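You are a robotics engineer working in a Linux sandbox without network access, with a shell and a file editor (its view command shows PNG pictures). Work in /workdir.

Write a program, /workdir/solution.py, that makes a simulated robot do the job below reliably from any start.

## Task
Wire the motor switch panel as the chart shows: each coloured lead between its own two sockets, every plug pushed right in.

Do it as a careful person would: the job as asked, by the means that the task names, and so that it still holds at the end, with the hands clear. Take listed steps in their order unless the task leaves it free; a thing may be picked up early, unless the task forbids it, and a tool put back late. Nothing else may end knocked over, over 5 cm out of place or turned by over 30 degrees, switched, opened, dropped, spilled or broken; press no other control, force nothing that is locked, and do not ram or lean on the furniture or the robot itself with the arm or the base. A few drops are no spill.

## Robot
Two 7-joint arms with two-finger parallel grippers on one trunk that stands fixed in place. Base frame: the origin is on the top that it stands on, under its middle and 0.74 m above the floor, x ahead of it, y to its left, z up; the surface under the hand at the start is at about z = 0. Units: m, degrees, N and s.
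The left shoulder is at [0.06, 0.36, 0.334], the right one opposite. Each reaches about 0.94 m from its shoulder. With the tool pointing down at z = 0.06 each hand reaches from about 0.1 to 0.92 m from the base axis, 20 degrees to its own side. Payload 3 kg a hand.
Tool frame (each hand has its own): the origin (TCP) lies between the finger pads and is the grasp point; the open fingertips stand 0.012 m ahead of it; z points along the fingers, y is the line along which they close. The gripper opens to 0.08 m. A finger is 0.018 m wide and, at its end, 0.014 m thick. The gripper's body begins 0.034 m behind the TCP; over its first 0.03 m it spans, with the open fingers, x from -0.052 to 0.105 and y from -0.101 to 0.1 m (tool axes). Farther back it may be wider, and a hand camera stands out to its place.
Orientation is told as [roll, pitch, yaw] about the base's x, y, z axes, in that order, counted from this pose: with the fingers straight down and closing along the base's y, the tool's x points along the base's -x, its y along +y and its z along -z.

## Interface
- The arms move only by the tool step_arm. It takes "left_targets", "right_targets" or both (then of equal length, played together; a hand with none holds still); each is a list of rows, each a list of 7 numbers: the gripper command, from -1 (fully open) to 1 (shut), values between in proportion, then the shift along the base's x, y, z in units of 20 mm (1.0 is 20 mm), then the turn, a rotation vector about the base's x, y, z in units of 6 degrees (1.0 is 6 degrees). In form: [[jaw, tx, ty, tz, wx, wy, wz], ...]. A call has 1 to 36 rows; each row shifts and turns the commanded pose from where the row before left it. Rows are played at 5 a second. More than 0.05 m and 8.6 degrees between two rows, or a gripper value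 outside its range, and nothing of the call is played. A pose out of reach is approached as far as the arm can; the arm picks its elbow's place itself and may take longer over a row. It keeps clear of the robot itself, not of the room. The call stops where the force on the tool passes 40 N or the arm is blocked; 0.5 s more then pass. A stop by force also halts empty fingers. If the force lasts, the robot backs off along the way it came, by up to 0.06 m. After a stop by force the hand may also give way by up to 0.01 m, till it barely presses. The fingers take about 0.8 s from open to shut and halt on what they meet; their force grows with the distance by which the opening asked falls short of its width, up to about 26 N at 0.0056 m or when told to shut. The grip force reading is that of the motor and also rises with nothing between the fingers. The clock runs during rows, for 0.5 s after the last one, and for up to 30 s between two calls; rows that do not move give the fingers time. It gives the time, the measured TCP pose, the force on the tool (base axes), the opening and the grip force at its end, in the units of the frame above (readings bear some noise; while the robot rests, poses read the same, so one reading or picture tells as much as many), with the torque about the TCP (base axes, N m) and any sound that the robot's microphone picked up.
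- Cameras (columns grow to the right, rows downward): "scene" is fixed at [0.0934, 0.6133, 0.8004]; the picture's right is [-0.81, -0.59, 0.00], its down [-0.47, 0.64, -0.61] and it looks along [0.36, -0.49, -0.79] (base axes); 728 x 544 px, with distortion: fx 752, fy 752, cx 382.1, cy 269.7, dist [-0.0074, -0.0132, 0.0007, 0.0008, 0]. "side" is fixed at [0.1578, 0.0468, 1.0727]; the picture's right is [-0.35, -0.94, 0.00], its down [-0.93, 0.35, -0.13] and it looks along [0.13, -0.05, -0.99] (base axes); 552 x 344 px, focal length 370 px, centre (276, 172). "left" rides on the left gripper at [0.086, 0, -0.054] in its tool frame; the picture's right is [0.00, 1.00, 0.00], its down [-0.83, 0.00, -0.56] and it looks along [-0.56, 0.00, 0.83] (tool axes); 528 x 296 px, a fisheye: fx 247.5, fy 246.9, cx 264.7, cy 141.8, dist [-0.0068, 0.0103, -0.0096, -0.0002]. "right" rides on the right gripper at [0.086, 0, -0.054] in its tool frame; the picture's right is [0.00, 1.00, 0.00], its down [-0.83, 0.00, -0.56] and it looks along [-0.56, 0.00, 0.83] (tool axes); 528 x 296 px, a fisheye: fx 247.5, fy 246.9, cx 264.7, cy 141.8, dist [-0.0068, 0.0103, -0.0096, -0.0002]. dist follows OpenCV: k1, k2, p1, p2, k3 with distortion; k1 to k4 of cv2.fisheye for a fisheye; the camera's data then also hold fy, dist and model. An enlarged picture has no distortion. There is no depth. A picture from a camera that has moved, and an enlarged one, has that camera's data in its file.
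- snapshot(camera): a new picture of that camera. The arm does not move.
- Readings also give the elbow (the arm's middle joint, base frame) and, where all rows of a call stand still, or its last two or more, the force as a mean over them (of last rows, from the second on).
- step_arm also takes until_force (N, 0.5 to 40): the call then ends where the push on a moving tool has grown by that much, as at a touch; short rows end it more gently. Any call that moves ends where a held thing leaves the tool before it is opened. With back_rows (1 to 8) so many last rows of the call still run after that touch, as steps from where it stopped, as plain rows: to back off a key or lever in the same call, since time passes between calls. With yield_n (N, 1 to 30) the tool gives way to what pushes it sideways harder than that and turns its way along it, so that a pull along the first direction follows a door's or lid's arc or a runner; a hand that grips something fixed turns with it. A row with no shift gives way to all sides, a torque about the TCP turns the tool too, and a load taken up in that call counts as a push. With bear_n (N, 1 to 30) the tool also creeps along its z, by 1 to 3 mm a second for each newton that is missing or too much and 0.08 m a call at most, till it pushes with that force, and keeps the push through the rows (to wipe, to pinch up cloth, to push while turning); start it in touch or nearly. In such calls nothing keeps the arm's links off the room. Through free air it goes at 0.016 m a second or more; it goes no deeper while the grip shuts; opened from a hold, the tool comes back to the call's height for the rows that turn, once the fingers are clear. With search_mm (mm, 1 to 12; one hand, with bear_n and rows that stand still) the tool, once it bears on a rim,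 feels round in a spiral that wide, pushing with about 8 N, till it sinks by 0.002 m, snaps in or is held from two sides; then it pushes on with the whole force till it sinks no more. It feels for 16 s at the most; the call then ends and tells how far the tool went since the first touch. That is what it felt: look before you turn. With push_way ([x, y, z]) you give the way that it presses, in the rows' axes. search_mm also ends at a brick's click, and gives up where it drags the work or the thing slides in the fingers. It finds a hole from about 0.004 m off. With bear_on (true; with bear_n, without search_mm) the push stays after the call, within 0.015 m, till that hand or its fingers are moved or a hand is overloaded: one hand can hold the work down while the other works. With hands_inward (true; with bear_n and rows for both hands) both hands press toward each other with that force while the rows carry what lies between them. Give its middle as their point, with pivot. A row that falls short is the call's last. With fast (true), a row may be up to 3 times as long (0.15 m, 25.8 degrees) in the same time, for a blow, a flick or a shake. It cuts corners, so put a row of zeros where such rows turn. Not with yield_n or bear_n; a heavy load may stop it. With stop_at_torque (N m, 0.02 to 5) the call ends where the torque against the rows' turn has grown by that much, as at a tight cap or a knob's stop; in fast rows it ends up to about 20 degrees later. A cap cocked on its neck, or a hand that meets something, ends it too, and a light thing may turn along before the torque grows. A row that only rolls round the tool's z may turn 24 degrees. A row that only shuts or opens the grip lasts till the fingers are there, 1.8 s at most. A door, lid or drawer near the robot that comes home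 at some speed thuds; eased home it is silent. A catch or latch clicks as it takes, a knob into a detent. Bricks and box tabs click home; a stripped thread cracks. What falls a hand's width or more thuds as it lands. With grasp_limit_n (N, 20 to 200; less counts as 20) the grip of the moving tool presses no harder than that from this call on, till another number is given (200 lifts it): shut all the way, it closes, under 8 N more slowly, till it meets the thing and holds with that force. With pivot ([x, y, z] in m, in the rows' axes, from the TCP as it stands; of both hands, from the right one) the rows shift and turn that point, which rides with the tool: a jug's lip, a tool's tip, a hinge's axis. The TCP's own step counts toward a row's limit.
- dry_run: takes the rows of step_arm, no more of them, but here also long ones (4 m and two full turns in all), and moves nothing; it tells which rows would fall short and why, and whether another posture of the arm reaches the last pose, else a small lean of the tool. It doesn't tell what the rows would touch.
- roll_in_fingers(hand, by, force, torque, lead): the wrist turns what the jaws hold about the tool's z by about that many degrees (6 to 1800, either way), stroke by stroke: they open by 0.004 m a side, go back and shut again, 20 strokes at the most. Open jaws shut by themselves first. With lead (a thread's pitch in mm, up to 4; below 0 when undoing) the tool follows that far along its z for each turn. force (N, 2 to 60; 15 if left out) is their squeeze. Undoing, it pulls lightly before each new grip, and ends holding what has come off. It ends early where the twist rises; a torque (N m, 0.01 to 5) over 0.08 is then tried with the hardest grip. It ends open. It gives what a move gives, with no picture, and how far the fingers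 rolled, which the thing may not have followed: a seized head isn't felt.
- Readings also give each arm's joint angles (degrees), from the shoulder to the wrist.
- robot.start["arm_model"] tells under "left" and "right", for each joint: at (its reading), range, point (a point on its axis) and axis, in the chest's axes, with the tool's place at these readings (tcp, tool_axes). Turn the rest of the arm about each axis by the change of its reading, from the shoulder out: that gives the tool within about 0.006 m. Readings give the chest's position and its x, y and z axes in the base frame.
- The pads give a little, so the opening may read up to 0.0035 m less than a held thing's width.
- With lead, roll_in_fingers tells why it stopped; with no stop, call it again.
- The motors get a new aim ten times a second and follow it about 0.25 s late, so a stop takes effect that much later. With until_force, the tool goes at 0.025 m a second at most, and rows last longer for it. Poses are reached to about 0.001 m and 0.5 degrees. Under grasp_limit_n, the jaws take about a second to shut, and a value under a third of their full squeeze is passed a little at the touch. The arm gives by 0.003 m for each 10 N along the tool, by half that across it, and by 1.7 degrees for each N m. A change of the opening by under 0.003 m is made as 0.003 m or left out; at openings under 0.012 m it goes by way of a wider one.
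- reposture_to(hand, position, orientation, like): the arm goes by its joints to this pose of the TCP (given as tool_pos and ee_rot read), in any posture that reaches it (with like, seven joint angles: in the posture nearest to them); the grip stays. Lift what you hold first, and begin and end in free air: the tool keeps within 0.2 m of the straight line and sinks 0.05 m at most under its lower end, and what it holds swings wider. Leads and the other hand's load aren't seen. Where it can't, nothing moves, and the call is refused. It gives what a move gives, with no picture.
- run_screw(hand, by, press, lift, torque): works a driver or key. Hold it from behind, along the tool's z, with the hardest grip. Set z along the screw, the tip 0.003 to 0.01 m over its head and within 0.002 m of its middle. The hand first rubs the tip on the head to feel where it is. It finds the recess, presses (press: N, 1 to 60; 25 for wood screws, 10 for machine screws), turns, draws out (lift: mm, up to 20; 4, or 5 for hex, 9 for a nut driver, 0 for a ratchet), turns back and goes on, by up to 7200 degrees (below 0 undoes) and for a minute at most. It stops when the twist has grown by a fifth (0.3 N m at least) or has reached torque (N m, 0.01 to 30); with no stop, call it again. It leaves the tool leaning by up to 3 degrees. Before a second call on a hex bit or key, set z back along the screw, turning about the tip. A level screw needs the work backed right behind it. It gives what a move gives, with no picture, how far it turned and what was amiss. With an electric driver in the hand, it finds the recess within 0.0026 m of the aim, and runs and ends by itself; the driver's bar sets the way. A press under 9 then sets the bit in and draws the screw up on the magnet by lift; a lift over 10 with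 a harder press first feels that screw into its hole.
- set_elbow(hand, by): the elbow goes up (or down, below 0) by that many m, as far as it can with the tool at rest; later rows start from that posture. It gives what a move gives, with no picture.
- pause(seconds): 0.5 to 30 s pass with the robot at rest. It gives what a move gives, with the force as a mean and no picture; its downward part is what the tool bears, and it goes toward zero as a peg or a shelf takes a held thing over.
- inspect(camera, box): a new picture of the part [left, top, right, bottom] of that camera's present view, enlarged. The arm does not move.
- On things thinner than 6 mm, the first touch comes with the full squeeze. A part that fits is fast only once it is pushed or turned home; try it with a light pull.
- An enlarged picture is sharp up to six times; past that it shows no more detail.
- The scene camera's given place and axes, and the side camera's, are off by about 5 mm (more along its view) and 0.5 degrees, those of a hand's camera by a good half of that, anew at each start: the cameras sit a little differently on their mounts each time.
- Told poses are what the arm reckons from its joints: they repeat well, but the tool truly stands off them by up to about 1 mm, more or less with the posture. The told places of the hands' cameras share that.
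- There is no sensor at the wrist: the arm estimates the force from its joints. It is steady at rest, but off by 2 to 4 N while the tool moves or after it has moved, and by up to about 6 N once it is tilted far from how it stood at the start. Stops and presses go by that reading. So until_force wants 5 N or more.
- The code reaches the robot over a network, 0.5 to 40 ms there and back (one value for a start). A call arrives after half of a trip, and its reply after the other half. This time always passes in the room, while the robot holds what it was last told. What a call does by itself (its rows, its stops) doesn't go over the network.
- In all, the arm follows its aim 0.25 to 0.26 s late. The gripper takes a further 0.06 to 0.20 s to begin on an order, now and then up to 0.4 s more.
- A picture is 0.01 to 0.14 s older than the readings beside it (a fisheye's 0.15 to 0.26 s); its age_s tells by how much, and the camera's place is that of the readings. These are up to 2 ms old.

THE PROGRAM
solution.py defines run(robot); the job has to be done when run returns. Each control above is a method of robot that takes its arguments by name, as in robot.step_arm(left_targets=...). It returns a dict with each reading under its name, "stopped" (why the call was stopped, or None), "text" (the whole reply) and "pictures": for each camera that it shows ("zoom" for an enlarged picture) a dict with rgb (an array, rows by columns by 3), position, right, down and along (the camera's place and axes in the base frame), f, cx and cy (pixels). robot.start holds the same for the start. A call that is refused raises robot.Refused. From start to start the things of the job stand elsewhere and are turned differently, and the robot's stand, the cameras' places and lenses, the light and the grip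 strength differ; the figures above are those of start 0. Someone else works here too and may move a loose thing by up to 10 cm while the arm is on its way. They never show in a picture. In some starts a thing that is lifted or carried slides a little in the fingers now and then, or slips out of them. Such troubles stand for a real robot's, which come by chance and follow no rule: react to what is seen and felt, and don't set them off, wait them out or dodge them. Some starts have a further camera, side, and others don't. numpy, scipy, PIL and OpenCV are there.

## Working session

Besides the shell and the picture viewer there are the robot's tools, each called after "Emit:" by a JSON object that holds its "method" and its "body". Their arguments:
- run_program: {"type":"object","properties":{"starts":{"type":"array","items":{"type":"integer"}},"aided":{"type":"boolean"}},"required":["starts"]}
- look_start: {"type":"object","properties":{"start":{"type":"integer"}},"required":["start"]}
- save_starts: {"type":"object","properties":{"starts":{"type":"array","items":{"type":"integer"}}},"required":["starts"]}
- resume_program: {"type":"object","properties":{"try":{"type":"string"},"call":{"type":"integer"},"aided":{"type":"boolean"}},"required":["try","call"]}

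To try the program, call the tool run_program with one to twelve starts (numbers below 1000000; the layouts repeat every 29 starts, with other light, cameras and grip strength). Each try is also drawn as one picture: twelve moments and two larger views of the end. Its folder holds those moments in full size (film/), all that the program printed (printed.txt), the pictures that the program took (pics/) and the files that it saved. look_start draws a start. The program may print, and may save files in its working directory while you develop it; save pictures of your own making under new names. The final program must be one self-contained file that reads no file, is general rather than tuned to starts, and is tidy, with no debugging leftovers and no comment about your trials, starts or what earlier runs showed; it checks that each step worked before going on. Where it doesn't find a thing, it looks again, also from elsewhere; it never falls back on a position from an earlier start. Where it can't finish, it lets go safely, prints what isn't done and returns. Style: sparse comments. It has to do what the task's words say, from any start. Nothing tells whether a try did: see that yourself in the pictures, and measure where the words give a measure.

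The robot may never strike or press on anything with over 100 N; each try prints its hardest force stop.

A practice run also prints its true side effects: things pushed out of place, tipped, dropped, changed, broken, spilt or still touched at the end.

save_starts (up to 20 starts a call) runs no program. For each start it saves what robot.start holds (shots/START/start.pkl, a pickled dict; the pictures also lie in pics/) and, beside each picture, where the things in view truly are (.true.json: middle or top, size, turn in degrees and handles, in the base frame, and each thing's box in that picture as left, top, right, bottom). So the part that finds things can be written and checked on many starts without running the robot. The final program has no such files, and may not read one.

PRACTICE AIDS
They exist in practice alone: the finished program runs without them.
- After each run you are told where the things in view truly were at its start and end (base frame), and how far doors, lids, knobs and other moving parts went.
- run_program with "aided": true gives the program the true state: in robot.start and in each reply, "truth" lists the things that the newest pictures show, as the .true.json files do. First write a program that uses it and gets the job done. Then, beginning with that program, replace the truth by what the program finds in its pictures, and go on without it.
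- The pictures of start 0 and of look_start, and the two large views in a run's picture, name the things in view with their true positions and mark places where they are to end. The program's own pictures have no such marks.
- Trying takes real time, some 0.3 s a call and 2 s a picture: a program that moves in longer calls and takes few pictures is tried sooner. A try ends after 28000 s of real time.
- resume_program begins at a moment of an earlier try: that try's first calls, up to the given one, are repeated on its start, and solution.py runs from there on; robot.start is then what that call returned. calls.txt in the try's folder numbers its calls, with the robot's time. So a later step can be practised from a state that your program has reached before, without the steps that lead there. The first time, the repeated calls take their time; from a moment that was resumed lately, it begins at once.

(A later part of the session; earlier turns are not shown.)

```bash
cd /workdir && cat src/b_calib.py src/c_panel.py src/d_chart.py
```

```text
def mount_error(view, position, axes):
    """Shift and turn of the camera on its mount (tool axes), from the edges of the fully open fingers."""
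    # Edges in mm (outward from the pad, along the tool), with the brighter side on their left.
    edges = [((9.1, -4), (9.1, 8), 8), ((0.4, -13), (6.3, -7), 8), ((14.1, 8), (14.1, -4), 3),
             ((17, -19.5), (9, -7), -3), ((25.5, -20.1), (16, -6.2), -3),
             ((7.5, 9.9), (0, 9.9), 3), ((10, 9.9), (13.3, 9.9), 2)]
    marks = []
    for a, b, count in edges:
        along = np.subtract(b, a)
        normal = np.sign(count) * np.array([along[1], -along[0]]) / np.linalg.norm(along)
        marks += [[p + 0.6 * normal, p - 0.6 * normal] for p in np.linspace(a, b, abs(count))]
    marks = np.array(marks) / 1000
    points = np.concatenate([np.stack([np.full(marks.shape[:2], 0.009), side * (0.04 + marks[..., 0]),
                                       marks[..., 1]], -1) for side in (-1, 1)])
    grey = cv2.GaussianBlur(view.rgb.mean(2), (0, 0), 0.8)
    grey /= np.median(grey)

    eye, along = (view.origin - position) @ axes, view.axes[2] @ axes

    def contrast(errors):
        rays = points - eye - errors[:, None, None, :3]
        rays -= errors[:, 3, None, None, None] * np.cross(along, rays)
        level = view.sample(grey, view.origin + rays @ axes.T)
        return np.tanh(2 * (level[..., 0] - level[..., 1])).mean(1)

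    error, _ = search(contrast, [0, 0, 0, 0], [0.012, 0.012, 0.012, 0], [25, 25, 25, 1], rounds=1)
    error, quality = search(contrast, error, [0.0015, 0.0015, 0.0015, 0.018], [7, 7, 7, 9])
    return error[:3], error[3] * along, quality


class Panel:
    """Frame of the panel: u runs into its face, v along it to the left, z stays z."""

    def __init__(self, x, y, yaw):
        self.origin, self.yaw = np.array([x, y, 0.0]), yaw
        self.inward, self.left = unit(yaw), unit(yaw + np.pi / 2)
        self.axes = np.array([self.inward, self.left, UP])

    def place(self, uvz):
        return self.origin + np.asarray(uvz) @ self.axes

    def local(self, points):
        return (points - self.origin) @ self.axes.T

    def pose(self, u, v, z, pitch=0.0):
        """A tool pose that faces the panel."""
        return np.r_[self.place([u, v, z]), self.yaw, pitch]


def table_colour(view):
    """Median colour of the table top in front of the robot."""
    spots = lattice(np.arange(0.18, 0.40, 0.005), np.arange(-0.45, 0.45, 0.005), [0.0]).reshape(-1, 3)
    colours = view.sample(view.rgb, spots)
    return np.median(colours[colours.sum(1) > 60], 0)


def goldness(view, table):
    rgb = cv2.GaussianBlur(view.rgb, (0, 0), 0.6) / table * np.float32([1.0, 0.87, 0.73])
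    return np.clip((np.minimum(rgb[..., 0], 1.2 * rgb[..., 1]) - rgb[..., 2]) / (rgb.mean(2) + 0.3), 0, 0.6)


def ring_score(view, gold, centres, yaw=0.0):
    """How much each point looks like the middle of a socket's gold ring."""
    turns = np.linspace(0, 2 * np.pi, 10, endpoint=False)[:, None]
    circle = np.cos(turns) * unit(yaw + np.pi / 2) + np.sin(turns) * UP
    ring, around = (view.sample(gold, centres[..., None, :] + r * circle) for r in (0.0052, 0.0105))
    return ring.mean(-1) - ring.std(-1) - around.mean(-1) - 0.4 * view.sample(gold, centres)


def find_ring(view, gold, panel, v):
    """Middle of the ring near v in a distant picture, and its score."""
    spot, score = search(lambda uvz: ring_score(view, gold, panel.place(uvz), panel.yaw),
                         [0, v, SOCKET_Z], [0.006, 0.006, 0], [17, 17, 1])
    return panel.place(spot), score


def fit_ring(view, gold, panel, v):
    """Middle of the ring near v, from its outer edge in an enlarged picture, and its score."""
    turns = np.linspace(0, 2 * np.pi, 32, endpoint=False)[:, None]
    circle = np.cos(turns) * panel.left + np.sin(turns) * UP

    def edge(uvz):
        inner, outer = (view.sample(gold, panel.place(uvz)[:, None] + (RING + r) * circle) for r in (-0.0004, 0.0004))
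        return (inner - outer).mean(1)

    spot, score = search(edge, [0, v, SOCKET_Z], [0, 0.006, 0.006], [1, 31, 31])
    return panel.place(spot), score


def find_panel(views):
    """Fits the row of twelve rings; returns None unless nearly all of them are seen."""
    step = 0.002
    xs, ys = np.arange(0.32, 0.62, step), np.arange(-0.6, 0.6, step)
    golds = [goldness(view, table_colour(view)) for view in views]
    spots = lattice(xs, ys, [SOCKET_Z])[:, :, 0]
    rings = np.max([ring_score(view, gold, spots) for view, gold in zip(views, golds)], 0)
    rings = ndimage.gaussian_filter(np.clip(ndimage.maximum_filter(rings, 3), 0, 0.15), 1)

    def row_score(poses):
        x, y, yaw = poses.T[..., None]
        cells = [(x - SOCKETS * np.sin(yaw) - xs[0]) / step, (y + SOCKETS * np.cos(yaw) - ys[0]) / step]
        return ndimage.map_coordinates(rings, cells, order=0).sum(1)

    rough = Panel(*search(row_score, [0.46, 0, 0], [0.12, 0.3, 0.3], [61, 151, 61], rounds=1)[0])
    seen = []
    for v in SOCKETS:
        centre, score = max((find_ring(view, gold, rough, v) for view, gold in zip(views, golds)),
                            key=lambda found: found[1])
        if score > 0.06:
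            seen.append((v, *centre[:2]))
    if len(seen) < 11:
        return None
    seen = np.array(seen)
    (dx, dy), (x, y) = np.polyfit(seen[:, 0], seen[:, 1:], 1)
    return Panel(x, y, np.arctan2(-dx, dy))


def read_chart(view, panel):
    """Follows lines across the chart's wires and returns {colour: its two sockets}, or None."""
    heights, widths = np.arange(0.36, 0.06, -0.001), np.arange(0.42, -0.42, -0.001)
    picture = view.sample(view.rgb, panel.place(lattice([0.25], widths, heights)[0].swapaxes(0, 1)))
    paper = cv2.blur(cv2.morphologyEx(picture, cv2.MORPH_CLOSE, np.ones((25, 25), np.uint8)), (15, 15))
    card = paper.min(2) > 0.72 * np.percentile(paper.min(2), 97)
    red, green, blue = np.moveaxis(picture / (paper + 1), -1, 0)
    inks = {"red": red - np.maximum(green, blue) > 0.17,
            "blue": blue - np.maximum(red, green) > 0.12,
            "yellow": np.minimum(red, green) - blue > 0.25,
            "green": green - np.maximum(red, blue) > 0.07}
    inks["red"] &= ~inks["yellow"]
    coloured = ndimage.binary_dilation(np.any(list(inks.values()), 0), iterations=2)
    inks["black"] = (np.maximum(np.maximum(red, green), blue) < 0.5) & ~coloured
    columns, votes = np.arange(len(widths)), []
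    for slope in np.arange(-0.1, 0.11, 0.02):
        for row in range(0, len(heights), 2):
            rows = np.clip(row + slope * (columns - columns.mean()), 0, len(heights) - 1).astype(int)
            wires = []
            for colour, ink in inks.items():
                ends = np.flatnonzero(np.diff(np.r_[0, (ink & card)[rows, columns], 0]))
                runs = [(a + b) / 2 for a, b in ends.reshape(-1, 2) if 2 <= b - a <= 16]
                if len(runs) != 2:
                    break
                wires += [(at, colour) for at in runs]
            else:
                votes += match_terminals(sorted(wires))
    best = max(votes, key=votes.count, default=None)
    if best is None or votes.count(best) < max(4, 0.7 * len(votes)):
        return None
    return {colour: [i for i, c in enumerate(best) if c == colour] for colour in COLOURS}


def match_terminals(wires):
    """Spreads ten inked wires over the twelve terminals; the two left over take the white one."""
    at, found = np.array([w[0] for w in wires]), []
    for blank in combinations(range(12), 2):
        spacing = np.delete(SOCKETS, blank)
        error = np.polyval(np.polyfit(spacing, at, 2), spacing) - at
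        if np.abs(error).max() < 0.012 * np.ptp(at):
            colours = iter(w[1] for w in wires)
            found.append(tuple("white" if i in blank else next(colours) for i in range(12)))
    return found if len(found) == 1 else []
```

```bash
cd /workdir && cat src/e_leads.py src/f_survey.py
```

```text
def colour_maps(view, table, ignore):
    """For each lead colour, and for the bare table, a picture that is 1 on it and 0 elsewhere."""
    ratio = cv2.GaussianBlur(view.rgb, (0, 0), 0.5) / table
    grey = ratio.mean(2)
    plain = (np.ptp(ratio, axis=2) < 0.16 * grey) & ~ignore
    light = np.ones_like(grey)
    for tolerance, sigma in ((0.55, 6), (0.22, 3)):
        weight = (plain & (np.abs(np.log(grey / light + 1e-3)) < tolerance)).astype(np.float32)
        level, share = (cv2.resize(cv2.GaussianBlur(cv2.resize(image, None, None, 0.25, 0.25, cv2.INTER_AREA),
                                                    (0, 0), sigma), grey.shape[::-1])
                        for image in (weight * grey, weight))
        light = (level + 0.01 * light) / (share + 0.01)
    red, green, blue = np.moveaxis(ratio / light[..., None], -1, 0)
    top, low = np.maximum(np.maximum(red, green), blue), np.minimum(np.minimum(red, green), blue)
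    tint = np.maximum(np.abs(green - 0.6 * red - 0.4 * blue) - 0.035, 0.4 * (top - low - 0.24))
    maps = {"red": (red - np.maximum(green, blue)) / (0.4 * red + 0.1),
            "blue": np.minimum((blue - green) / (0.35 * blue + 0.15), (1.2 - red) / 0.5),
            "white": np.minimum(np.minimum((blue - 1.05) / 0.55, (red - 0.7) / 0.4), (green - 0.9) / 0.45),
            "yellow": (np.minimum(red, 2.2 * green - 1.1 * red) - blue) / (0.45 * green + 0.15),
            "black": (0.82 - red + np.minimum(blue - red, 0.15) - 5 * np.maximum(tint, 0)) / 0.5,
            "green": np.minimum(green - red, 0.6 * (green - red) + green - blue) / (0.4 * green + 0.12),
            "bare": 1.0 * ((top - low < 0.2) & (low > 0.6) & (top < 1.3))}
    return {colour: np.where(ignore, 0, np.clip(image, 0, 1)).astype(np.float32) for colour, image in maps.items()}


def outline_table():
    """Rows of station, radius, angle round the axis (0 is the side) and outward lean along the axis."""
    rows = [(s, BARREL, a, 0) for s in np.linspace(-0.015, 0.008, 6) for a in (0, np.pi)]
    rows += [(FRONT - 0.0002, BARREL - 0.0001, a, 1) for a in np.radians([35, 48, 60, 120, 132, 145])]
    rows += [(REAR + 0.0007, BARREL - 0.0002, a, 1) for a in np.radians([-25, -38, -142, -155])]
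    rows += [(s, r, a, 0) for s, r in ((-0.0235, 0.0031), (-0.0255, 0.0028)) for a in (0, np.pi)]
    return np.array(rows).T


def arc(station, radius, start, stop, count):
    return np.array([(station, radius, a, 1) for a in np.radians(np.linspace(start, stop, count))]).T


OUTLINE = outline_table()
FLANKS = OUTLINE[:, OUTLINE[0] < FRONT - 0.001]
FRONT_RIM = arc(FRONT, BARREL, 30, 150, 12)
REAR_GLEAM = arc(REAR + 0.00135, BARREL - 0.001, 55, 125, 8)
PIN_END = np.array([(TIP - 0.0015, 0.0017, a, 0) for a in (0, np.pi)]).T


def plug_axis(poses):
    """Pin direction of poses (x, y, z, yaw, rise)."""
    yaw, rise = poses[..., 3], poses[..., 4]
    return np.stack([np.cos(yaw) * np.cos(rise), np.sin(yaw) * np.cos(rise), np.sin(rise)], -1)


def plug_outline(view, poses, table=OUTLINE):
    """Points on the outline of plugs as the view sees them, and the outward directions there."""
    station, radius, angle, lean = table[..., None]
    axis = plug_axis(poses)[:, None]
    middle = poses[:, None, :3] + station * axis
    ray = middle - view.origin
    ray /= np.linalg.norm(ray, axis=-1, keepdims=True)
    side = np.cross(axis, ray)
    side /= np.linalg.norm(side, axis=-1, keepdims=True) + 1e-9
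    ahead, rim = np.cross(ray, side), np.cross(side, axis)
    squash = (rim * ahead).sum(-1, keepdims=True)
    points = middle + radius * (np.cos(angle) * side + np.sin(angle) * np.sign(squash) * rim)
    outward = np.cos(angle) * (1 - lean + lean * (np.abs(squash) + 0.15)) * side + np.sin(angle) * ahead
    return points, outward / np.linalg.norm(outward, axis=-1, keepdims=True)


def plug_score(view, image, poses, margin):
    """About 1 where a plug of the image's colour has that pose."""
    points, outward = plug_outline(view, poses)
    edges = view.sample(image, points - margin * outward) - view.sample(image, points + margin * outward)
    axis = plug_axis(poses)[:, None]
    side = np.cross(UP, axis)

    def level(stations, offset=0.0):
        return view.sample(image, poses[:, None, :3] + np.array(stations)[:, None] * axis + offset * side)

    def thread(stations):
        return np.max([level(stations, offset) for offset in (-0.003, 0, 0.003)], 0).mean(1)

    body = level([-0.022, -0.014, -0.006, 0.002, 0.007]).mean(1)
    return 0.6 * edges.mean(1) + 0.25 * body + 0.15 * (thread([-0.033, -0.039]) - thread([0.031, 0.035]))


def girth(view, image, pose):
    """About 1 where the image's colour is as wide as a plug's barrel there, much less on a cable."""
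    points, outward = plug_outline(view, pose[None], OUTLINE[:, :12])
    return view.sample(image, points - 0.002 * outward).reshape(-1, 2).min(1).mean()


def outline_reader(view, margin):
    """Returns a function that reads the picture's log colours at offsets from the outlines of plugs."""
    image = np.log(cv2.GaussianBlur(view.rgb, (0, 0), 0.6 * margin * view.focal[0] / 0.1) + 12)

    def across(poses, table, offsets):
        points, outward = plug_outline(view, poses, table)
        return [view.sample(image, points + offset * outward) for offset in offsets]
    return across


def fit_held_plug(view, expected):
    """Pose of the plug between the pads, from an enlarged picture, and how well its outline shows."""
    basis = np.zeros((4, 5))
    basis[:, :3] = [unit(expected[3]), unit(expected[3] + np.pi / 2), UP, -0.5 * GRIP_AT * UP]
    basis[3, 4] = 1
    weight = np.where((FLANKS[3] == 0) & (FLANKS[0] > -0.012), 0.3, 1.0)
    ray = (expected[:3] - view.origin) / np.linalg.norm(expected[:3] - view.origin)

    def scorer(margin):
        across = outline_reader(view, margin)

        def score(changes):
            poses = expected + changes @ basis
            flanks = np.linalg.norm(np.subtract(*across(poses, FLANKS, (-margin, margin))), axis=-1)
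            front = np.subtract(*across(poses, FRONT_RIM, (-margin, margin))).reshape(len(poses), 2, -1, 3)
            front = np.linalg.norm(front.mean(2), axis=-1).min(1)
            inner, ridge, outer = across(poses, REAR_GLEAM, (-0.0007, 0, 0.0007))
            gleam = (ridge - 0.35 * inner - 0.65 * outer).mean((1, 2))
            gold = (np.subtract(*across(poses, PIN_END, (-0.001, 0.0012))) @ [1, 0, -1]).min(1).clip(0)
            pin_shows = np.clip((np.arccos(plug_axis(poses) @ ray) - 0.5) / 0.12, 0, 1)
            doubt = np.log1p((changes / [0.004, 0.001, 0.001, 0.07]) ** 2) @ [0.02, 0.01, 0.04, 0.01]
            return (0.4 * np.tanh(flanks / 0.35) @ weight / weight.sum() + 0.3 * front / (front + 0.1)
                    + 0.3 * np.tanh(gleam / 0.25) + 0.2 * pin_shows * (np.tanh(gold / 0.25) - 0.4)
                    - doubt - 1.5 * changes[:, 3] ** 2)
        return score

    change, _ = search(scorer(0.0005), np.zeros(4), [0.012, 0.0008, 0.005, 0.35], [17, 3, 21, 23], rounds=1)
    change, score = search(scorer(0.0003), change, [0.002, 0.0007, 0.001, 0.05], [9, 7, 9, 9], rounds=2)
    return expected + change @ basis, score


def find_seated_plug(view, image, panel, v):
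    """Pose of a plug of the image's colour in the socket at v, and its score."""
    return search(lambda poses: plug_score(view, image, poses, 0.0013), panel.pose(-0.005 - FRONT, v, SOCKET_Z),
                  [0.008, 0.003, 0, 0, 0], [17, 7, 1, 1, 1], rounds=2)


def fit_seated_plug(view, rough):
    """The same pose, exactly, from an enlarged picture."""
    across = outline_reader(view, 0.0002)

    def score(poses):
        return np.tanh(np.linalg.norm(np.subtract(*across(poses, FLANKS, (-0.0005, 0.0005))), axis=-1) / 0.5).mean(1)

    return search(score, rough, [0.003, 0.002, 0, 0, 0], [25, 17, 1, 1, 1], rounds=2)[0]


def shortfalls(depths):
    """By how much plugs stand proud of the line of their neighbours, where they do."""
    if len(depths) < 4:
        level = dict.fromkeys(depths, TIP - FRONT - 0.002)
    else:
        vs, values = SOCKETS[list(depths)], np.array(list(depths.values()))
        slope = np.median([(values[i] - values[j]) / (vs[i] - vs[j]) for i, j in combinations(range(len(vs)), 2)])
        slope = np.clip(slope, -0.008, 0.008)
        level = dict(zip(depths, np.median(values - slope * vs) + slope * vs))
    return {socket: level[socket] - depth for socket, depth in depths.items() if level[socket] - depth > 0.0012}


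def box(xs, ys, zs):
    return lattice(*[np.linspace(a, b, 7) for a, b in (xs, ys, zs)]).reshape(-1, 3)


# The gripper's body, the box at its front and its camera, in tool axes.
HAND_BODY = np.concatenate([lattice([-0.02, 0, 0.02], np.linspace(-0.1, 0.1, 21), [-0.034, -0.06]).reshape(-1, 3),
                            box((-0.052, -0.027), (-0.047, 0.047), (-0.044, -0.07)),
                            box((0.07, 0.09), (-0.025, 0.025), (-0.047, -0.08)),
                            box((0.09, 0.105), (-0.025, 0.025), (-0.06, -0.08))])


def shadow(view, solids):
    """Mask of the picture's parts that these clouds of points cover."""
    mask = np.zeros(view.rgb.shape[:2], np.uint8)
    for points in solids:
        points = points[(points - view.origin) @ view.axes[2] > 0.005]
        if len(points):
            cv2.fillConvexPoly(mask, cv2.convexHull(view.project(points).round().astype(np.int32)), 1)
    return mask > 0


class Survey:
    """What lies on the table, on a grid in the panel's frame."""
    STEP = 0.002
    US, VS = np.arange(-0.33, 0.15, STEP), np.arange(-0.68, 0.68, STEP)

    def __init__(self, panel, views, hidden):
        """hidden lists solids that are not to be taken for leads."""
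        self.panel, self.views, self.maps = panel, views, []
        self.grid = lattice(self.US, self.VS, [0.004])[:, :, 0]
        spots, ranges = panel.place(self.grid), []
        for view in views:
            unlit = ndimage.binary_opening(view.rgb.max(2) < 14, iterations=2)
            ignore = shadow(view, hidden) | ndimage.binary_dilation(unlit, iterations=5)
            seen = view.sample(1 - ignore.astype(np.float32), spots) > 0.5
            table = np.median(view.sample(view.rgb, spots[seen & (spots[..., 0] > 0.16)]), 0)
            self.maps.append(colour_maps(view, table, ignore))
            ranges.append(np.linalg.norm(spots - view.origin, axis=-1) + 10 * ~seen)
        self.source = np.argmin(ranges, 0)
        self.ink = {name: np.choose(self.source, [view.sample(maps[name], spots)
                                                  for view, maps in zip(views, self.maps)])
                    for name in self.maps[0]}
        self.bare = self.ink.pop("bare")
        self.on_table = (cv2.blur(self.bare, (27, 27)) > 0.3) & (spots[..., 0] > 0.125)
        self.on_table &= ~self.zone((0, 1), (-PANEL_HALF, PANEL_HALF))
        self.found, self.parking = {}, {}

    def at(self, layer, points):
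        cells = (self.panel.local(points)[..., :2] - [self.US[0], self.VS[0]]) / self.STEP
        return ndimage.map_coordinates(layer, np.moveaxis(cells, -1, 0), order=1)

    def zone(self, us, vs):
        u, v = self.grid[..., 0], self.grid[..., 1]
        return (u > min(us)) & (u < max(us)) & (v > min(vs)) & (v < max(vs))

    def lead(self, colour):
        """Mask of a lead, without specks and thin dark seams of the table."""
        mask = (self.ink[colour] > 0.5) & self.on_table
        labels, count = ndimage.label(mask, np.ones((3, 3)))
        body = cv2.blur(self.ink[colour], (3, 3)) > 0.55
        return np.r_[False, ndimage.sum(body, labels, np.arange(count) + 1) >= 12][labels]

    def plugs(self, colour):
        """Poses (x, y, z, yaw, rise) of a lead's loose plugs, the clearest first."""
        if colour not in self.found:
            plugs = self.found[colour] = []
            for _, pose in sorted(self.plug_candidates(colour), key=first, reverse=True):
                taken = [p[:3] + s * plug_axis(p) for p in plugs for s in np.arange(-0.04, 0.02, 0.004)]
                if all(np.linalg.norm(pose[:3] - 0.004 * plug_axis(pose) - t) > 0.009 for t in taken):
                    plugs.append(pose)
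        return self.found[colour]

    def plug_candidates(self, colour):
        thick = cv2.GaussianBlur(self.ink[colour], (0, 0), 2.2) * self.on_table
        for _ in range(7):
            cell = np.unravel_index(thick.argmax(), thick.shape)
            if thick[cell] < 0.45:
                break
            view, image = self.views[self.source[cell]], self.maps[self.source[cell]][colour]
            x, y, _ = spot = self.panel.place(self.grid[cell])
            margin = max(0.0013, 1.5 * np.linalg.norm(spot - view.origin) / view.focal[0])

            def fit(poses):
                return plug_score(view, image, poses, margin)

            pose, _ = search(fit, [x, y, BARREL, 0, 0], [0.012, 0.012, 0, np.pi, 0], [9, 9, 1, 29, 1], rounds=1)
            pose, score = search(fit, pose, [0.004, 0.004, 0, 0.2, 0], [9, 9, 1, 9, 1], rounds=2)
            if score > 0.55 and girth(view, image, pose) > 0.5:
                yield score, pose
            thick[np.linalg.norm(self.grid - self.grid[cell], axis=-1) < 0.013] = 0

    def loose_lead(self, colour):
        """Mask of a lead that lies on the table, without marks of its colour far from its plugs."""
        ends = [self.panel.local(pose[:3]) for pose in self.plugs(colour)[:2]]
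        if len(ends) < 2:
            return self.lead(colour)
        return self.lead(colour) & (sum(np.linalg.norm(self.grid - end, axis=-1) for end in ends) < 0.4)

    def cable_spots(self, colour):
        """Stretches of free cable behind the plugs, as poses of a plug that would be gripped there."""
        ink = self.ink[colour] * self.lead(colour)
        thick = cv2.GaussianBlur(ink, (0, 0), 2.2)
        ends, spots = self.panel.place(self.grid[thick > 0.85 * thick.max()]), self.panel.place(self.grid[ink > 0.7])
        if not len(spots):
            return []
        yaws = np.linspace(-np.pi, np.pi, 36, endpoint=False)
        along = np.array([unit(yaw) for yaw in yaws])[:, None]
        line = spots[:, None, None] + np.linspace(-0.012, 0.012, 7)[:, None] * along
        aside = 0.007 * np.cross(UP, along)
        ridge = (self.at(ink, line) - self.at(ink, line + aside) - self.at(ink, line - aside)).mean(-1)
        found = []
        for i in np.argsort(-ridge.max(1)):
            to_end = min(ends - spots[i], key=np.linalg.norm)
            yaw = yaws[np.argmax(ridge[i] + 0.01 * np.sign(along[:, 0] @ to_end))]
            middle = spots[i] - GRIP_AT * unit(yaw)
            if ridge[i].max() > 0.5 and 0.022 < np.linalg.norm(to_end) < 0.09:
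                if all(np.linalg.norm(middle[:2] - pose[:2]) > 0.015 for pose in found):
                    found.append(np.r_[middle[:2], BARREL, yaw, 0])
        return found

    def cover(self, upper, lower):
        """How clearly one lead lies across another: it interrupts the other's colour."""
        below, spanned = self.ink[lower], 0.0
        for angle in np.linspace(0, np.pi, 8, endpoint=False):
            shift = 3 * unit(angle)[:2]
            ends = [cv2.warpAffine(below, np.c_[np.eye(2), side * shift], below.shape[::-1]) for side in (-1, 1)]
            spanned = np.maximum(spanned, np.minimum(*ends))
        return float((np.maximum(spanned - below - 0.2, 0) * self.ink[upper] * self.loose_lead(upper)).sum())


def board_solids(panel):
    return [panel.place(box((-0.012, PANEL_DEPTH), (v, v + PANEL_HALF / 3), (0, 0.014)))
            for v in np.linspace(-PANEL_HALF, PANEL_HALF, 6, endpoint=False)]


def housing_solids(panel, filled):
    """The housings on the board and the plugs in them, as clouds of points."""
    solids = [box((-0.002, PANEL_DEPTH), (v, v + 0.1), (0, 0.085)) for v in np.arange(-0.3, 0.25, 0.1)]
    solids += [box((0.02, PANEL_DEPTH), (v, v + 0.1), (0.08, 0.1)) for v in np.arange(-0.2, 0.25, 0.1)]
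    solids += [box((0.02, PANEL_DEPTH), (-0.3, -0.19), (0.08, 0.13))]
    solids += [box((-0.04, 0), (v - 0.009, v + 0.009), (0.041, 0.059)) for v in SOCKETS[list(filled)]]
    return [panel.place(points) for points in solids]


def finger_solids(position, axes, opening):
    inner = opening / 2 - 0.002
    parts = [box((-0.011, 0.011), (side * inner, side * (inner + reach)), zs)
             for side in (-1, 1) for reach, zs in ((0.018, (-0.008, 0.012)), (0.031, (-0.035, -0.006)))]
    parts += [box((-0.02, 0.02), (y, y + 0.05), (-0.04, -0.03)) for y in (-0.1, -0.05, 0.0, 0.05)]
    return [position + points @ axes.T for points in parts]
```

```bash
cd /workdir && cat dev/story.py dev/calls.py dev/ld.py dev/t_cost.py dev/opt.py dev/shim.py; python3 dev/story.py 023_start31 023_start29
```

```text
exec(open('/workdir/dev/ld.py').read())
for r in sys.argv[1:]: print('==',r); Log(r).story()
# usage: calls.py run a b : calls with numbers a..b
exec(open('/workdir/dev/ld.py').read())
G=Log(sys.argv[1]); a,b=int(sys.argv[2]),int(sys.argv[3]); full=len(sys.argv)>4
for name,k,d in G.L:
    if name in('note','job') or not a<=d['n']<=b: continue
    if name=='step_arm':
        for h in HANDS:
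            if h+'_targets' in k:
                r=np.array(k[h+'_targets']); o={x:y for x,y in k.items() if 'targets' not in x}
                print('#',d['n'],h,len(r),'rows',(r[:,1:4].sum(0)*20).round(1),o,'->',G.uvz(d[h+'_tool_pos']),d[h+'_ee_rot'],'F',d[h+'_force'],'w',d[h+'_gripper_width'],d.get('heard'),'|',str(d['stopped'])[:160])
                if full: print('      q',d[h+'_joint angles'],'T',d[h+'_ft_torque'])
        if 'reach' in d['text']: print('     TEXT',[l for l in d['text'].split('\n') if 'reach' in l])
    else: print('#',d['n'],name,d['text'][:200].replace('\n',' ') if name in('dry_run',) else '')
import sys,glob,pickle,time; sys.path.insert(0,'/workdir/dev')
from mont import mont
DEBUG=[]
exec(''.join(open(f).read() for f in sorted(glob.glob('/workdir/src/*.py'))))
np.set_printoptions(precision=2,suppress=True,linewidth=170)
def rot(rpy): return attitude(*np.radians(rpy)[::-1])
S9=(0,4,5,7,8,16,19,24,25,26,27,28)
def save(f,rgb): cv2.imwrite(f,np.ascontiguousarray(np.clip(rgb,0,255).astype(np.uint8)[...,::-1]) if rgb.ndim==3 else np.clip(rgb,0,255).astype(np.uint8))
def bgr(rgb): return np.ascontiguousarray(np.clip(rgb,0,255).astype(np.uint8)[...,::-1])
def load9(s):
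    L=pickle.load(open(f'/workdir/runs/009_start{s}/log.pkl','rb')); off={}
    def tool(k,h): st=L[k][1]['state']; return np.array(st[h+'_tool_pos']),rot(st[h+'_ee_rot'])
    for k,h in enumerate(HANDS): off[h]=mount_error(View(L[k][1]['pictures'][h]),*tool(k,h))
    def view(k):
        h=list(L[k][1]['pictures'])[0]; return View(L[k][1]['pictures'][h],tool(k,h)[1]@off[h][0],tool(k,h)[1]@off[h][1])
    return L,view,tool,off
class Log:
    def __init__(s,run):
        s.L=pickle.load(open(f'/workdir/runs/{run}/log.pkl','rb')); s.job=s.L[-1][2]; s.panel=Panel(*s.job['panel']); s.pics=[]; st=None
        for i,(name,k,d) in enumerate(s.L):
            if name in('step_arm','pause','reposture_to'): st=d
            if name in('snapshot','inspect'): s.pics.append((i,name,k['camera'],d,st))
    def frame(s,st,h): return np.array(st[h+'_tool_pos']),rot(st[h+'_ee_rot'])
    def view(s,p):
        i,name,h,d,st=p; pic=dict(list(d['pictures'].values())[0]); pic['rgb']=cv2.imdecode(pic['jpg'],1)
        return View(pic,*s.job['mount'][h]@s.frame(st,h)[1].T)
    def uvz(s,p): return (s.panel.local(np.array(p[:3]))*1000).round(1)
    def truth(s,d,col): return [f"{s.uvz(t['centre']).round(0)}y{t['yaw']+90:.0f}t{t['tilt']}" for t in d.get('truth',[]) if t['name']==col+' plug']
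    def story(s,verbose=False):
        col=None; last=None; prev=None
        for i,(name,k,d) in enumerate(s.L):
            if name!='note' and name!='job': last=d
            if name=='step_arm': st=d
            if name=='step_arm' and (d['stopped'] and 'until_force' not in k or d.get('heard') not in (None,'snap')): print('     #',d['n'],'STOP/heard',str(d['stopped'])[:90],d.get('heard'))
            if name=='note':
                if k=='plan':
                    col=d['colour']; hand=d['hand']
                    nxt=next((e[1] for e in s.L[i+1:] if e[0]=='note'),None); again=prev=='plan'
                    if nxt!='plan' or again and 0: print(f"#{last['n']} t={st['time_s']:.0f}",col,'park' if d['park'] else f"-> {d['socket']}",hand,d.get('kind'),s.uvz(d['plug'])[:2].round(0),round(np.degrees(d['plug'][3])),'hand',round(np.degrees(d['grasp'][3])),d['grasp'][4],'goal',s.uvz(d['goal'])[:2].round(0) if d['park'] else '','side',d.get('side'),'cost',round(float(d.get('cost',0)),1))
                    elif again: print(f"#{last['n']} t={st['time_s']:.0f}",col,'park' if d['park'] else f"-> {d['socket']}",hand,d.get('kind'),s.uvz(d['plug'])[:2].round(0),round(np.degrees(d['plug'][3])),'hand',round(np.degrees(d['grasp'][3])),d['grasp'][4],'goal',s.uvz(d['goal'])[:2].round(0) if d['park'] else '','side',d.get('side'),'cost',round(float(d.get('cost',0)),1))
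                elif k=='fit':
                    p,ax=d['frame']; e=(d['plug'][:3]-p-ax@d['held'][0])*1000
                    T=[t for t in last.get('truth',[]) if t['name']==col+' plug']; tr=''
                    if T: t=min(T,key=lambda t:np.linalg.norm(t['centre']-d['plug'][:3])); tr=f"err {(d['plug'][:3]-t['centre'])*1000} tilt {t['tilt']} yaw {t['yaw']+90:.0f}"
                    if verbose or abs(d['plug'][4])>0.04 or d['quality']<0.55 or d['clarity']<0.15 or abs(e[0])>5: print(f"     #{last['n']} fit d={e.round(1)} rise {np.degrees(d['plug'][4]):.1f} q {d['quality']:.2f} ring {(s.uvz(d['ring'])-[0,SOCKETS[d['socket']]*1000,50])[1:].round(1)} {d['clarity']:.2f}",tr)
                elif k=='near':
                    if verbose: print('     near',s.uvz(d['plug']),round(np.degrees(d['plug'][3])),'grasp',s.uvz(d['grasp']),round(np.degrees(d['grasp'][3])))
                elif k in('enter','push','search'): (verbose or k=='search' or k=='push' and not d['snapped']) and print('      ',k,round(d['depth']*1000,1),d.get('snapped',''),'F',st[hand+'_force'],'w',st[hand+'_gripper_width'])
                elif k=='seat': print(f"       seat {d['socket']} {d['score']:.2f} rough {s.uvz(d['rough'])[0]+26:.1f} depth {(d['depth'] or 0)*1000:.2f}") if verbose else None
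                else: print('     #',last and last['n'],k,d)
                prev=k if not(k=='plan' and prev=='plan') else None
exec(open('/workdir/dev/ld.py').read())
import json
P={}
for s in range(29):
    T=[]
    for f in glob.glob(f'/workdir/shots/{s}/pics/*.true.json'):
        j=json.load(open(f)); T+= j if isinstance(j,list) else j.get('things',[])
    if s==0: print({t['name'] for t in T})
    t=[t for t in T if 'panel' in t['name'] or 'board' in t['name']]
    if t: P.setdefault(tuple(np.round((t[0].get('centre') or t[0].get('middle') or t[0].get('top'))[:2],3)),[]).append(s)
print(P)
W=dict(red=[0,2],blue=[1,7],white=[3,4],yellow=[5,6],black=[8,10],green=[9,11])
for x in (0.38,0.43):
  for y in (-0.141,-0.091,-0.041,0.009,0.059,0.109):
    pl=Planner(Panel(x,y,0),W); out=[]
    for c in pl.order:
        if c!='blue': out.append(c[:3]+' '+'/'.join(f"{min(pl.wiring_cost(c,s,h),99):4.1f}" for h in HANDS for s in (1,-1)))
        for s in W[c]: pl.filled[s]=c
    print(x,y,' | '.join(out))
# usage: opt.py run:callno[:colour[:park]] : the planner's options on the survey before that call
exec(open('/workdir/dev/sv.py').read().rsplit("if __name__",1)[0])
for arg in sys.argv[1:]:
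    run,n,*rest=arg.split(':'); G=Log(run); sv,pl=survey_of(G,survey_before(G,int(n))); t=time.time()
    ag=[(rest[0],len(rest)>1)] if rest else pl.agenda(sv)
    M=sorted([o for o in pl.moves(sv,*ag[0]) if o[0]<np.inf],key=first); print(arg,sorted(pl.filled),ag[:2],len(M),f'{time.time()-t:.1f}s')
    print('   holds',[(round(float(c),1),h.kind,G.uvz(h.pose)[:2].round().tolist(),round(np.degrees(h.pose[3])),h.side,h.run_in) for c,h in pl.holds(sv,ag[0][0])][:8])
    seen=set()
    for c,m in M:
        key=(m.hand,m.hold.kind,tuple(m.hold.pose),m.hold.run_in,m.socket)
        if key in seen or len(seen)>=8: continue
        seen.add(key); print('  ',round(c,1),m.hand,m.hold.kind,G.uvz(m.hold.pose)[:2],'in',m.hold.run_in,'side',m.hold.side,'yaw',round(np.degrees(m.grasp[3])),'pitch',m.grasp[4],'->',m.socket,G.uvz(m.goal)[:2])


# ---- dev shim
import pickle as _pk, time as _tm, traceback as _tb
_LOG=[]
def NOTE(_t,**k): _LOG.append(("note",_t,k))
class _Proxy:
    def __init__(s,r): s._r=r; s.start=r.start; s.Refused=r.Refused; s.n=0; s.t=0
    def __getattr__(s,name):
        f=getattr(s._r,name)
        def g(**k):
            r=f(**k); s.n+=1; d=dict(r); d['n']=s.n
            if 'pictures' in d:
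                d['pictures']={c:{**{a:b for a,b in p.items() if a!='rgb'},'jpg':cv2.imencode('.jpg',p['rgb'],[cv2.IMWRITE_JPEG_QUALITY,97])[1]} for c,p in d['pictures'].items()}
            _LOG.append((name,k,d)); return r
        return g
_run=run
_init=Job.__init__
def _keep(s,r): _init(s,r); globals()['_JOB']=s
Job.__init__=_keep
def run(robot):
    try: _run(_Proxy(robot))
    except Exception: print(_tb.format_exc()[-1500:])
    j=_JOB; _LOG.append(('job',0,dict(mount=j.arms.mount,panel=j.panel and (*j.panel.origin[:2],j.panel.yaw),table=j.table,filled=j.planner and j.planner.filled,wiring=j.planner and j.planner.wiring)))
    _pk.dump(_LOG,open('log.pkl','wb'))
== 023_start31
#15 t=21 yellow park right plug [-120.  280.] 5 hand 5 0.0 goal [  71. -530.] side -1 cost 5.4
#33 t=55 green park left plug [-62. 156.] -6 hand -6 0.0 goal [ 71. 560.] side 1 cost 13.2
#49 t=87 blue -> 7 left plug [ -71. -102.] 7 hand 7 0.0 goal  side 1 cost 0.7
#68 t=110 blue -> 1 left plug [-98. 112.] 6 hand 6 0.0 goal  side -1 cost 0.4
#87 t=137 yellow -> 6 right plug [  51. -599.] -11 hand -11 0.0 goal  side 1 cost 1.3
#108 t=173 yellow -> 5 left plug [-32.  25.] 19 hand 2 -0.32 goal  side -1 cost 5.8
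     #113 fit d=[ 6.8 -0.4 -0.5] rise -8.7 q 0.74 ring [-0.1 -0.6] 0.55 err [ 6.67 -0.04 -2.18] tilt 81 yaw 4
       push 19.7 False F [-17.1, 1.4, 0.0] w 0.0102
#131 t=204 white park right plug [ 45. 437.] 1 hand 1 0.0 goal [-109.  470.] side -1 cost 9.9
     # 141 STOP/heard stopped in row 14 (right hand): the force on the tool passed its limit at 40 N (the readin None
     # 142 STOP/heard stopped in row 2 (left hand): the force on the tool passed its limit at 54 N (the readings None
     # 143 STOP/heard stopped in row 2 (right hand): the force on the tool passed its limit at 40 N (the reading None
#152 t=243 white -> 4 right plug [-124.  404.] -16 hand -16 0.0 goal  side 1 cost 0.8
#173 t=277 white -> 3 left plug [-54. 140.] 29 hand 6 -0.13 goal  side -1 cost 3.0
     #178 fit d=[ 2.5  0.1 -0.6] rise -5.8 q 0.67 ring [ 0.3 -0.4] 0.39 
#192 t=303 red -> 0 left plug [-103. -215.] -4 hand -4 0.0 goal  side 1 cost 4.0
#212 t=338 red -> 2 right plug [-45. 333.] 24 hand 1 -0.13 goal  side -1 cost 2.8
     #217 fit d=[1.2 0.1 0.1] rise 2.4 q 0.85 ring [ 0.  -0.2] 0.39 err [ 0.03 -0.33 -0.5 ] tilt 93 yaw -1
#231 t=365 black -> 8 right plug [-126. -253.] -5 hand -5 0.2 goal  side -1 cost 5.5
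#253 t=401 black -> 10 left plug [ -41. -194.] -24 hand -1 -0.25 goal  side 1 cost 5.3
#272 t=426 green park left plug [ 80. 558.] 8 hand 8 0.0 goal [ 71. 440.] side 1 cost 22.0
#288 t=455 green -> 9 left plug [ 81. 440.] 7 hand 7 -0.25 goal  side 1 cost 24.9
     #295 fit d=[-1.5 -0.3 -0.6] rise -4.0 q 0.78 ring [ 0.2 -0.8] 0.56 err [-0.32  0.22 -1.26] tilt 86 yaw -1
#309 t=492 green -> 11 right plug [-50. -77.] 24 hand 7 -0.25 goal  side -1 cost 8.4
     # 314 STOP/heard stopped in row 16 (right hand): the arm was blocked; the commanded pose is now the measure None
     # 314 trouble {'text': 'a motion was stopped: stopped in row 16 (right hand): the arm was blocked; the commanded pose is now the measured one'}
#337 t=516 green park left plug [-123. -174.] 70 hand 70 0.2 goal [ -97. -109.] side -1 cost 17.8
#352 t=540 green -> 11 right plug [ -81. -117.] 12 hand 12 -0.25 goal  side -1 cost 9.4
     # 357 STOP/heard stopped in row 13 (right hand): the force on the tool passed its limit at 63 N (the readin None
     # 357 trouble {'text': 'a motion was stopped: stopped in row 13 (right hand): the force on the tool passed its limit at 63 N (the readings are from after the stop); the commanded pose is now the measured one'}
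#371 t=568 green park left plug [ -67. -144.] 4 hand 4 0.0 goal [ -81. -109.] side -1 cost 19.8
     # 374 STOP/heard stopped in row 1 (left hand): the force on the tool passed its limit at 235 N (the reading None
     # 374 trouble {'text': 'the green lead is not between the pads'}
     # 377 STOP/heard stopped in row 5 (left hand): the force on the tool passed its limit at 44 N (the readings pop
#399 t=589 black -> 8 left plug [-88. -58.] 55 hand 50 0.0 goal  side 1 cost 1.8
     # 408 STOP/heard stopped in row 5 (left hand): it sank and bears again, or is held from two sides; the comm None
       search 12.6  F [-1.1, -1.1, -1.7] w 0.0105
#419 t=617 green -> 11 right plug [ -47. -181.] 22 hand 22 -0.25 goal  side -1 cost 12.3
     # 421 trouble {'text': 'the fingers met something beside the green lead'}
#428 t=629 green -> 11 right plug [ -47. -179.] 21 hand 21 -0.25 goal  side -1 cost 20.3
     # 430 trouble {'text': 'the fingers met something beside the green lead'}
#452 t=651 green park left plug [ -47. -177.] 14 hand 14 -0.3 goal [ -93. -109.] side -1 cost 25.9
     # 456 trouble {'text': 'the green lead is not between the pads'}
#462 t=665 green -> 9 left seated [ -10. -159.] 0 hand 0 -0.25 goal  side 1 cost 36.8
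     # 467 STOP/heard None pop
     # 478 STOP/heard stopped in row 4 (left hand): the force on the tool passed its limit at 59 N (the readings None
#487 t=709 green park left plug [ -54. -184.] -1 hand 5 0.0 goal [ -81. -109.] side -1 cost 30.3
#502 t=730 green -> 11 right plug [-65. -54.] 5 hand 5 -0.25 goal  side -1 cost 12.6
     # 506 STOP/heard stopped in row 9 (right hand): the force on the tool passed its limit at 46 N (the reading None
     # 506 trouble {'text': 'a motion was stopped: stopped in row 9 (right hand): the force on the tool passed its limit at 46 N (the readings are from after the stop); the commanded pose is now the measured one'}
     # 509 STOP/heard stopped in row 2 (right hand): the force on the tool passed its limit at 45 N (the reading None
     # 511 STOP/heard stopped in row 2 (right hand): the force on the tool passed its limit at 47 N (the reading None
     # 512 STOP/heard stopped in row 2 (right hand): the force on the tool passed its limit at 58 N (the reading None
     # 513 STOP/heard stopped in row 2 (right hand): the force on the tool passed its limit at 55 N (the reading None
     # 514 STOP/heard stopped in row 2 (right hand): the force on the tool passed its limit at 46 N (the reading None
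     # 514 trouble {'text': 'a motion was stopped: stopped in row 2 (right hand): the force on the tool passed its limit at 46 N (the readings are from after the stop); the commanded pose is now the measured one'}
     # 515 STOP/heard stopped in row 2 (right hand): the force on the tool passed its limit at 53 N (the reading None
     # 516 STOP/heard stopped in row 2 (right hand): the force on the tool passed its limit at 46 N (the reading None
     # 517 STOP/heard stopped in row 4 (right hand): the held thing left the tool; the commanded pose is now the pop
     # 539 STOP/heard None pop
#549 t=787 green park left plug [-94. -86.] 29 hand 29 0.0 goal [-99. -89.] side -1 cost 23.5
#564 t=807 green -> 11 right plug [-93. -84.] 19 hand 19 -0.25 goal  side -1 cost 18.2
#567 t=812 green -> 11 right plug [-92. -84.] 17 hand 17 -0.25 goal  side -1 cost 15.1
#588 t=845 yellow -> 5 left plug [ 74. 409.] -25 hand -25 0.0 goal  side -1 cost 17.4
#606 t=875 yellow park left plug [-30. -31.] 41 hand 7 -0.42 goal [-112.  -51.] side 1 cost 22.6
     # 608 trouble {'text': 'there is no room for the hand at the yellow lead'}
     # 617 STOP/heard None pop
#629 t=922 yellow -> 5 left plug [129. 687.] -100 hand -100 0.0 goal  side -1 cost 20.1
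     # 631 trouble {'text': 'the yellow lead is no longer where it was'}
#639 t=946 yellow -> 5 left plug [ 30. 690.] 74 hand 74 0.0 goal  side -1 cost 22.8
     # 662 STOP/heard None pop
#674 t=1018 yellow -> 6 left plug [ 57. 639.] 104 hand 104 0.0 goal  side -1 cost 23.2
#677 t=1025 yellow -> 6 left plug [ 57. 639.] 103 hand 103 0.0 goal  side -1 cost 23.2
     #686 fit d=[-3.8 -0.2 -0.3] rise 3.1 q 0.90 ring [ 0.  -0.4] 0.45 err [-0.92  0.04  0.17] tilt 94 yaw -9
#697 t=1066 yellow -> 6 left seated [-10. -45.] 0 hand 0 0.0 goal  side -1 cost 35.7
     # 702 STOP/heard None pop
#719 t=1106 yellow -> 5 right seated [-10. -45.] 0 hand 0 0.0 goal  side -1 cost 37.5
     # 724 STOP/heard None pop
#742 t=1144 yellow park left plug [-23. -46.] -4 hand 2 -0.3 goal [-111.  -31.] side 1 cost 25.4
     # 744 trouble {'text': 'the fingers met something beside the yellow lead'}
#748 t=1153 yellow -> 5 right seated [-10.  19.] 0 hand 0 0.0 goal  side -1 cost 37.5
     # 753 STOP/heard None pop
#771 t=1191 yellow -> 6 left plug [-29. -27.] 35 hand 0 -0.32 goal  side 1 cost 15.7
     # 774 trouble {'text': 'the fingers met something beside the yellow lead'}
#778 t=1202 yellow -> 5 right seated [-10.  19.] 0 hand 0 0.0 goal  side -1 cost 40.5
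     # 783 STOP/heard None pop
#798 t=1237 yellow -> 6 right seated [-10.  19.] 0 hand 0 0.0 goal  side -1 cost 42.9
     # 803 STOP/heard None pop
#818 t=1273 yellow -> 6 right seated [-10. -45.] 0 hand 0 0.0 goal  side -1 cost 42.9
     # 824 STOP/heard None pop
#839 t=1308 yellow -> 6 right seated [-10. -45.] 0 hand 0 0.0 goal  side -1 cost 45.9
     # 844 STOP/heard None pop
#859 t=1343 yellow -> 5 right seated [-10. -45.] 0 hand 0 0.0 goal  side -1 cost 46.5
     # 864 STOP/heard None pop
     #868 fit d=[-0.2  0.  -0.3] rise 2.9 q 0.92 ring [-0.1  0. ] 0.41 err [-0.7   0.13  0.53] tilt 94 yaw -9
#879 t=1378 yellow -> 5 right seated [-10.  19.] 0 hand 0 0.0 goal  side -1 cost 46.5
     # 884 STOP/heard None pop
     #889 fit d=[-0.8  0.2 -1. ] rise -3.9 q 0.75 ring [-0.1 -0.2] 0.41 err [-1.05  0.47  0.22] tilt 86 yaw 8
     # 893 STOP/heard stopped in row 5 (right hand): it sank and bears again, or is held from two sides; the com None
       search 11.3  F [-1.8, 1.0, 1.5] w 0.0102
     # 906 STOP/heard None pop
#916 t=1454 yellow -> 6 right plug [  40. -592.] 42 hand 42 0.0 goal  side 1 cost 34.1
#919 t=1461 yellow -> 6 right plug [  46. -585.] 50 hand 50 0.0 goal  side 1 cost 30.1
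     # 921 trouble {'text': 'the fingers met something beside the yellow lead'}
#928 t=1475 yellow park right plug [  17. -563.] -22 hand -22 0.0 goal [ -49. -560.] side -1 cost 37.3
#944 t=1506 yellow -> 6 right plug [  57. -480.] 84 hand 84 0.0 goal  side 1 cost 31.6
     #951 fit d=[-2.7 -0.6 -0.1] rise 7.9 q 0.71 ring [-0.3 -0.1] 0.43 err [ 2.01 -0.09 -4.64] tilt 106 yaw 7
       search 7.3  F [-12.1, 2.1, 2.1] w 0.0102
       push 9.6 False F [7.5, -1.9, -4.4] w 0.0102
     # 958 trouble {'text': 'the yellow lead is not between the pads'}
#964 t=1558 yellow park left cable [-117.  -42.] -10 hand -10 0.0 goal [ 71. 560.] side 1 cost 54.2
     # 966 trouble {'text': 'the yellow lead is no longer where it was'}
#986 t=1574 yellow -> 6 left plug [-26. -47.] 7 hand 1 -0.32 goal  side 1 cost 37.4
     # 989 trouble {'text': 'the fingers met something beside the yellow lead'}
#996 t=1589 yellow park left cable [-89. -64.] 0 hand 0 0.0 goal [ 71. 440.] side 1 cost 42.5
     # 999 trouble {'text': 'the yellow lead is not between the pads'}
#1005 t=1600 yellow park left cable [-101.  -48.] 10 hand 10 0.0 goal [ 71. 560.] side 1 cost 51.7
     # 1007 trouble {'text': 'the yellow lead is no longer where it was'}
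#1027 t=1616 yellow park left cable [-74. -57.] 20 hand 20 0.0 goal [ 71. 410.] side 1 cost 46.9
     # 1030 trouble {'text': 'the yellow lead is not between the pads'}
#1039 t=1631 yellow park left cable [-87. -64.] 0 hand 0 0.0 goal [ 71. 440.] side 1 cost 49.0
     # 1042 trouble {'text': 'the yellow lead is not between the pads'}
#1051 t=1647 yellow park left cable [-110.  -68.] -30 hand -30 0.0 goal [ 71. 560.] side 1 cost 42.6
     # 1054 trouble {'text': 'the yellow lead is not between the pads'}
#1077 t=1665 yellow park left cable [-106.  -68.] -30 hand -30 0.0 goal [ 71. 410.] side 1 cost 49.0
     # 1080 trouble {'text': 'the yellow lead is not between the pads'}
#1089 t=1681 yellow park left cable [-83. -64.] 0 hand 0 -0.13 goal [ 70. 440.] side 1 cost 54.8
     # 1092 trouble {'text': 'the yellow lead is not between the pads'}
#1098 t=1692 yellow park left cable [-82. -39.] 20 hand 20 0.0 goal [ 71. 410.] side 1 cost 52.5
     # 1100 trouble {'text': 'the yellow lead is no longer where it was'}
#1121 t=1709 yellow park left cable [-87. -14.] 0 hand 0 0.0 goal [ 71. 620.] side -1 cost 42.5
#1137 t=1742 yellow -> 6 left plug [129. 550.] -10 hand -10 0.0 goal  side 1 cost 32.2
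     # 1139 trouble {'text': 'the fingers met something beside the yellow lead'}
#1146 t=1756 yellow -> 6 left plug [132. 550.] -11 hand -11 0.0 goal  side 1 cost 37.2
#1165 t=1789 yellow -> 6 right seated [-10. -45.] 0 hand 0 0.0 goal  side 1 cost 47.1
     # 1170 STOP/heard None pop
#1188 t=1828 yellow -> 5 left plug [-74. -11.] -69 hand -23 -0.25 goal  side -1 cost 30.9
     #1193 fit d=[ 8.5 -0.3  1.5] rise 14.6 q 0.64 ring [ 0.2 -0.6] 0.45 err [ 4.04 -0.44 -4.03] tilt 108 yaw 212
     # 1197 STOP/heard stopped in row 5 (left hand): it sank and bears again, or is held from two sides; the comm None
       search 9.9  F [-1.4, -2.3, -1.7] w 0.0099
       push 11.9 False F [-30.8, 3.3, 5.2] w 0.0102
       push 20.0 False F [-17.5, 1.8, 2.3] w 0.0102
== 023_start29
#15 t=19 yellow park right plug [-80. 248.] -1 hand -1 0.0 goal [  71. -620.] side 1 cost 2.4
#32 t=54 green park left plug [-97. 192.] -12 hand -12 0.2 goal [ 73. 620.] side -1 cost 6.7
     # 35 STOP/heard stopped in row 1 (left hand): the force on the tool passed its limit at 40 N (the readings None
#49 t=88 blue -> 7 left plug [ -84. -104.] -9 hand -9 0.0 goal  side 1 cost 0.7
     # 58 STOP/heard stopped in row 5 (left hand): it sank and bears again, or is held from two sides; the comm None
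       search 12.2  F [-0.9, -1.6, -0.5] w 0.0106
#69 t=115 blue -> 1 right plug [-51. 109.] -8 hand -8 -0.13 goal  side -1 cost 0.6
#88 t=142 yellow -> 6 right plug [  79. -620.] 8 hand 8 0.0 goal  side 1 cost 0.6
     #97 fit d=[-0.3 -0.4 -0.3] rise -3.0 q 0.90 ring [ 0.  -0.1] 0.40 err [ 0.65 -0.49 -0.44] tilt 87 yaw -1
#111 t=184 yellow -> 5 right plug [-68.  45.] 41 hand 1 0.0 goal  side -1 cost 3.8
     #117 fit d=[ 6.  -0.2 -0.4] rise -1.4 q 0.86 ring [0.6 0.4] 0.41 err [ 0.1   0.71 -0.37] tilt 89 yaw -1
#131 t=213 white -> 4 right plug [-57. 369.] -21 hand -21 0.0 goal  side 1 cost 1.7
#152 t=248 white -> 3 right plug [-43. 149.] 34 hand -1 -0.13 goal  side -1 cost 4.5
     #157 fit d=[ 6.  -0.8 -0.4] rise -3.5 q 0.57 ring [ 0.  -0.1] 0.43 
#171 t=274 red -> 0 left plug [ -97. -211.] 15 hand 15 0.0 goal  side 1 cost 3.2
#192 t=310 red -> 2 right plug [-40. 329.] 23 hand 0 -0.25 goal  side -1 cost 3.1
     #197 fit d=[ 3.  -0.1  0.1] rise 2.9 q 0.82 ring [ 0.2 -0.1] 0.49 err [-1.57 -0.18 -0.46] tilt 94 yaw -2
#211 t=337 black -> 8 left plug [ -45. -283.] -14 hand -14 -0.25 goal  side -1 cost 2.4
#232 t=371 black -> 10 left plug [ -46. -196.] -27 hand -9 -0.25 goal  side 1 cost 3.6
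#251 t=396 green -> 11 left plug [ 81. 619.] -6 hand -6 -0.25 goal  side -1 cost 5.4
#274 t=438 green -> 9 left plug [ -51. -346.] -27 hand -9 -0.25 goal  side 1 cost 5.7
```

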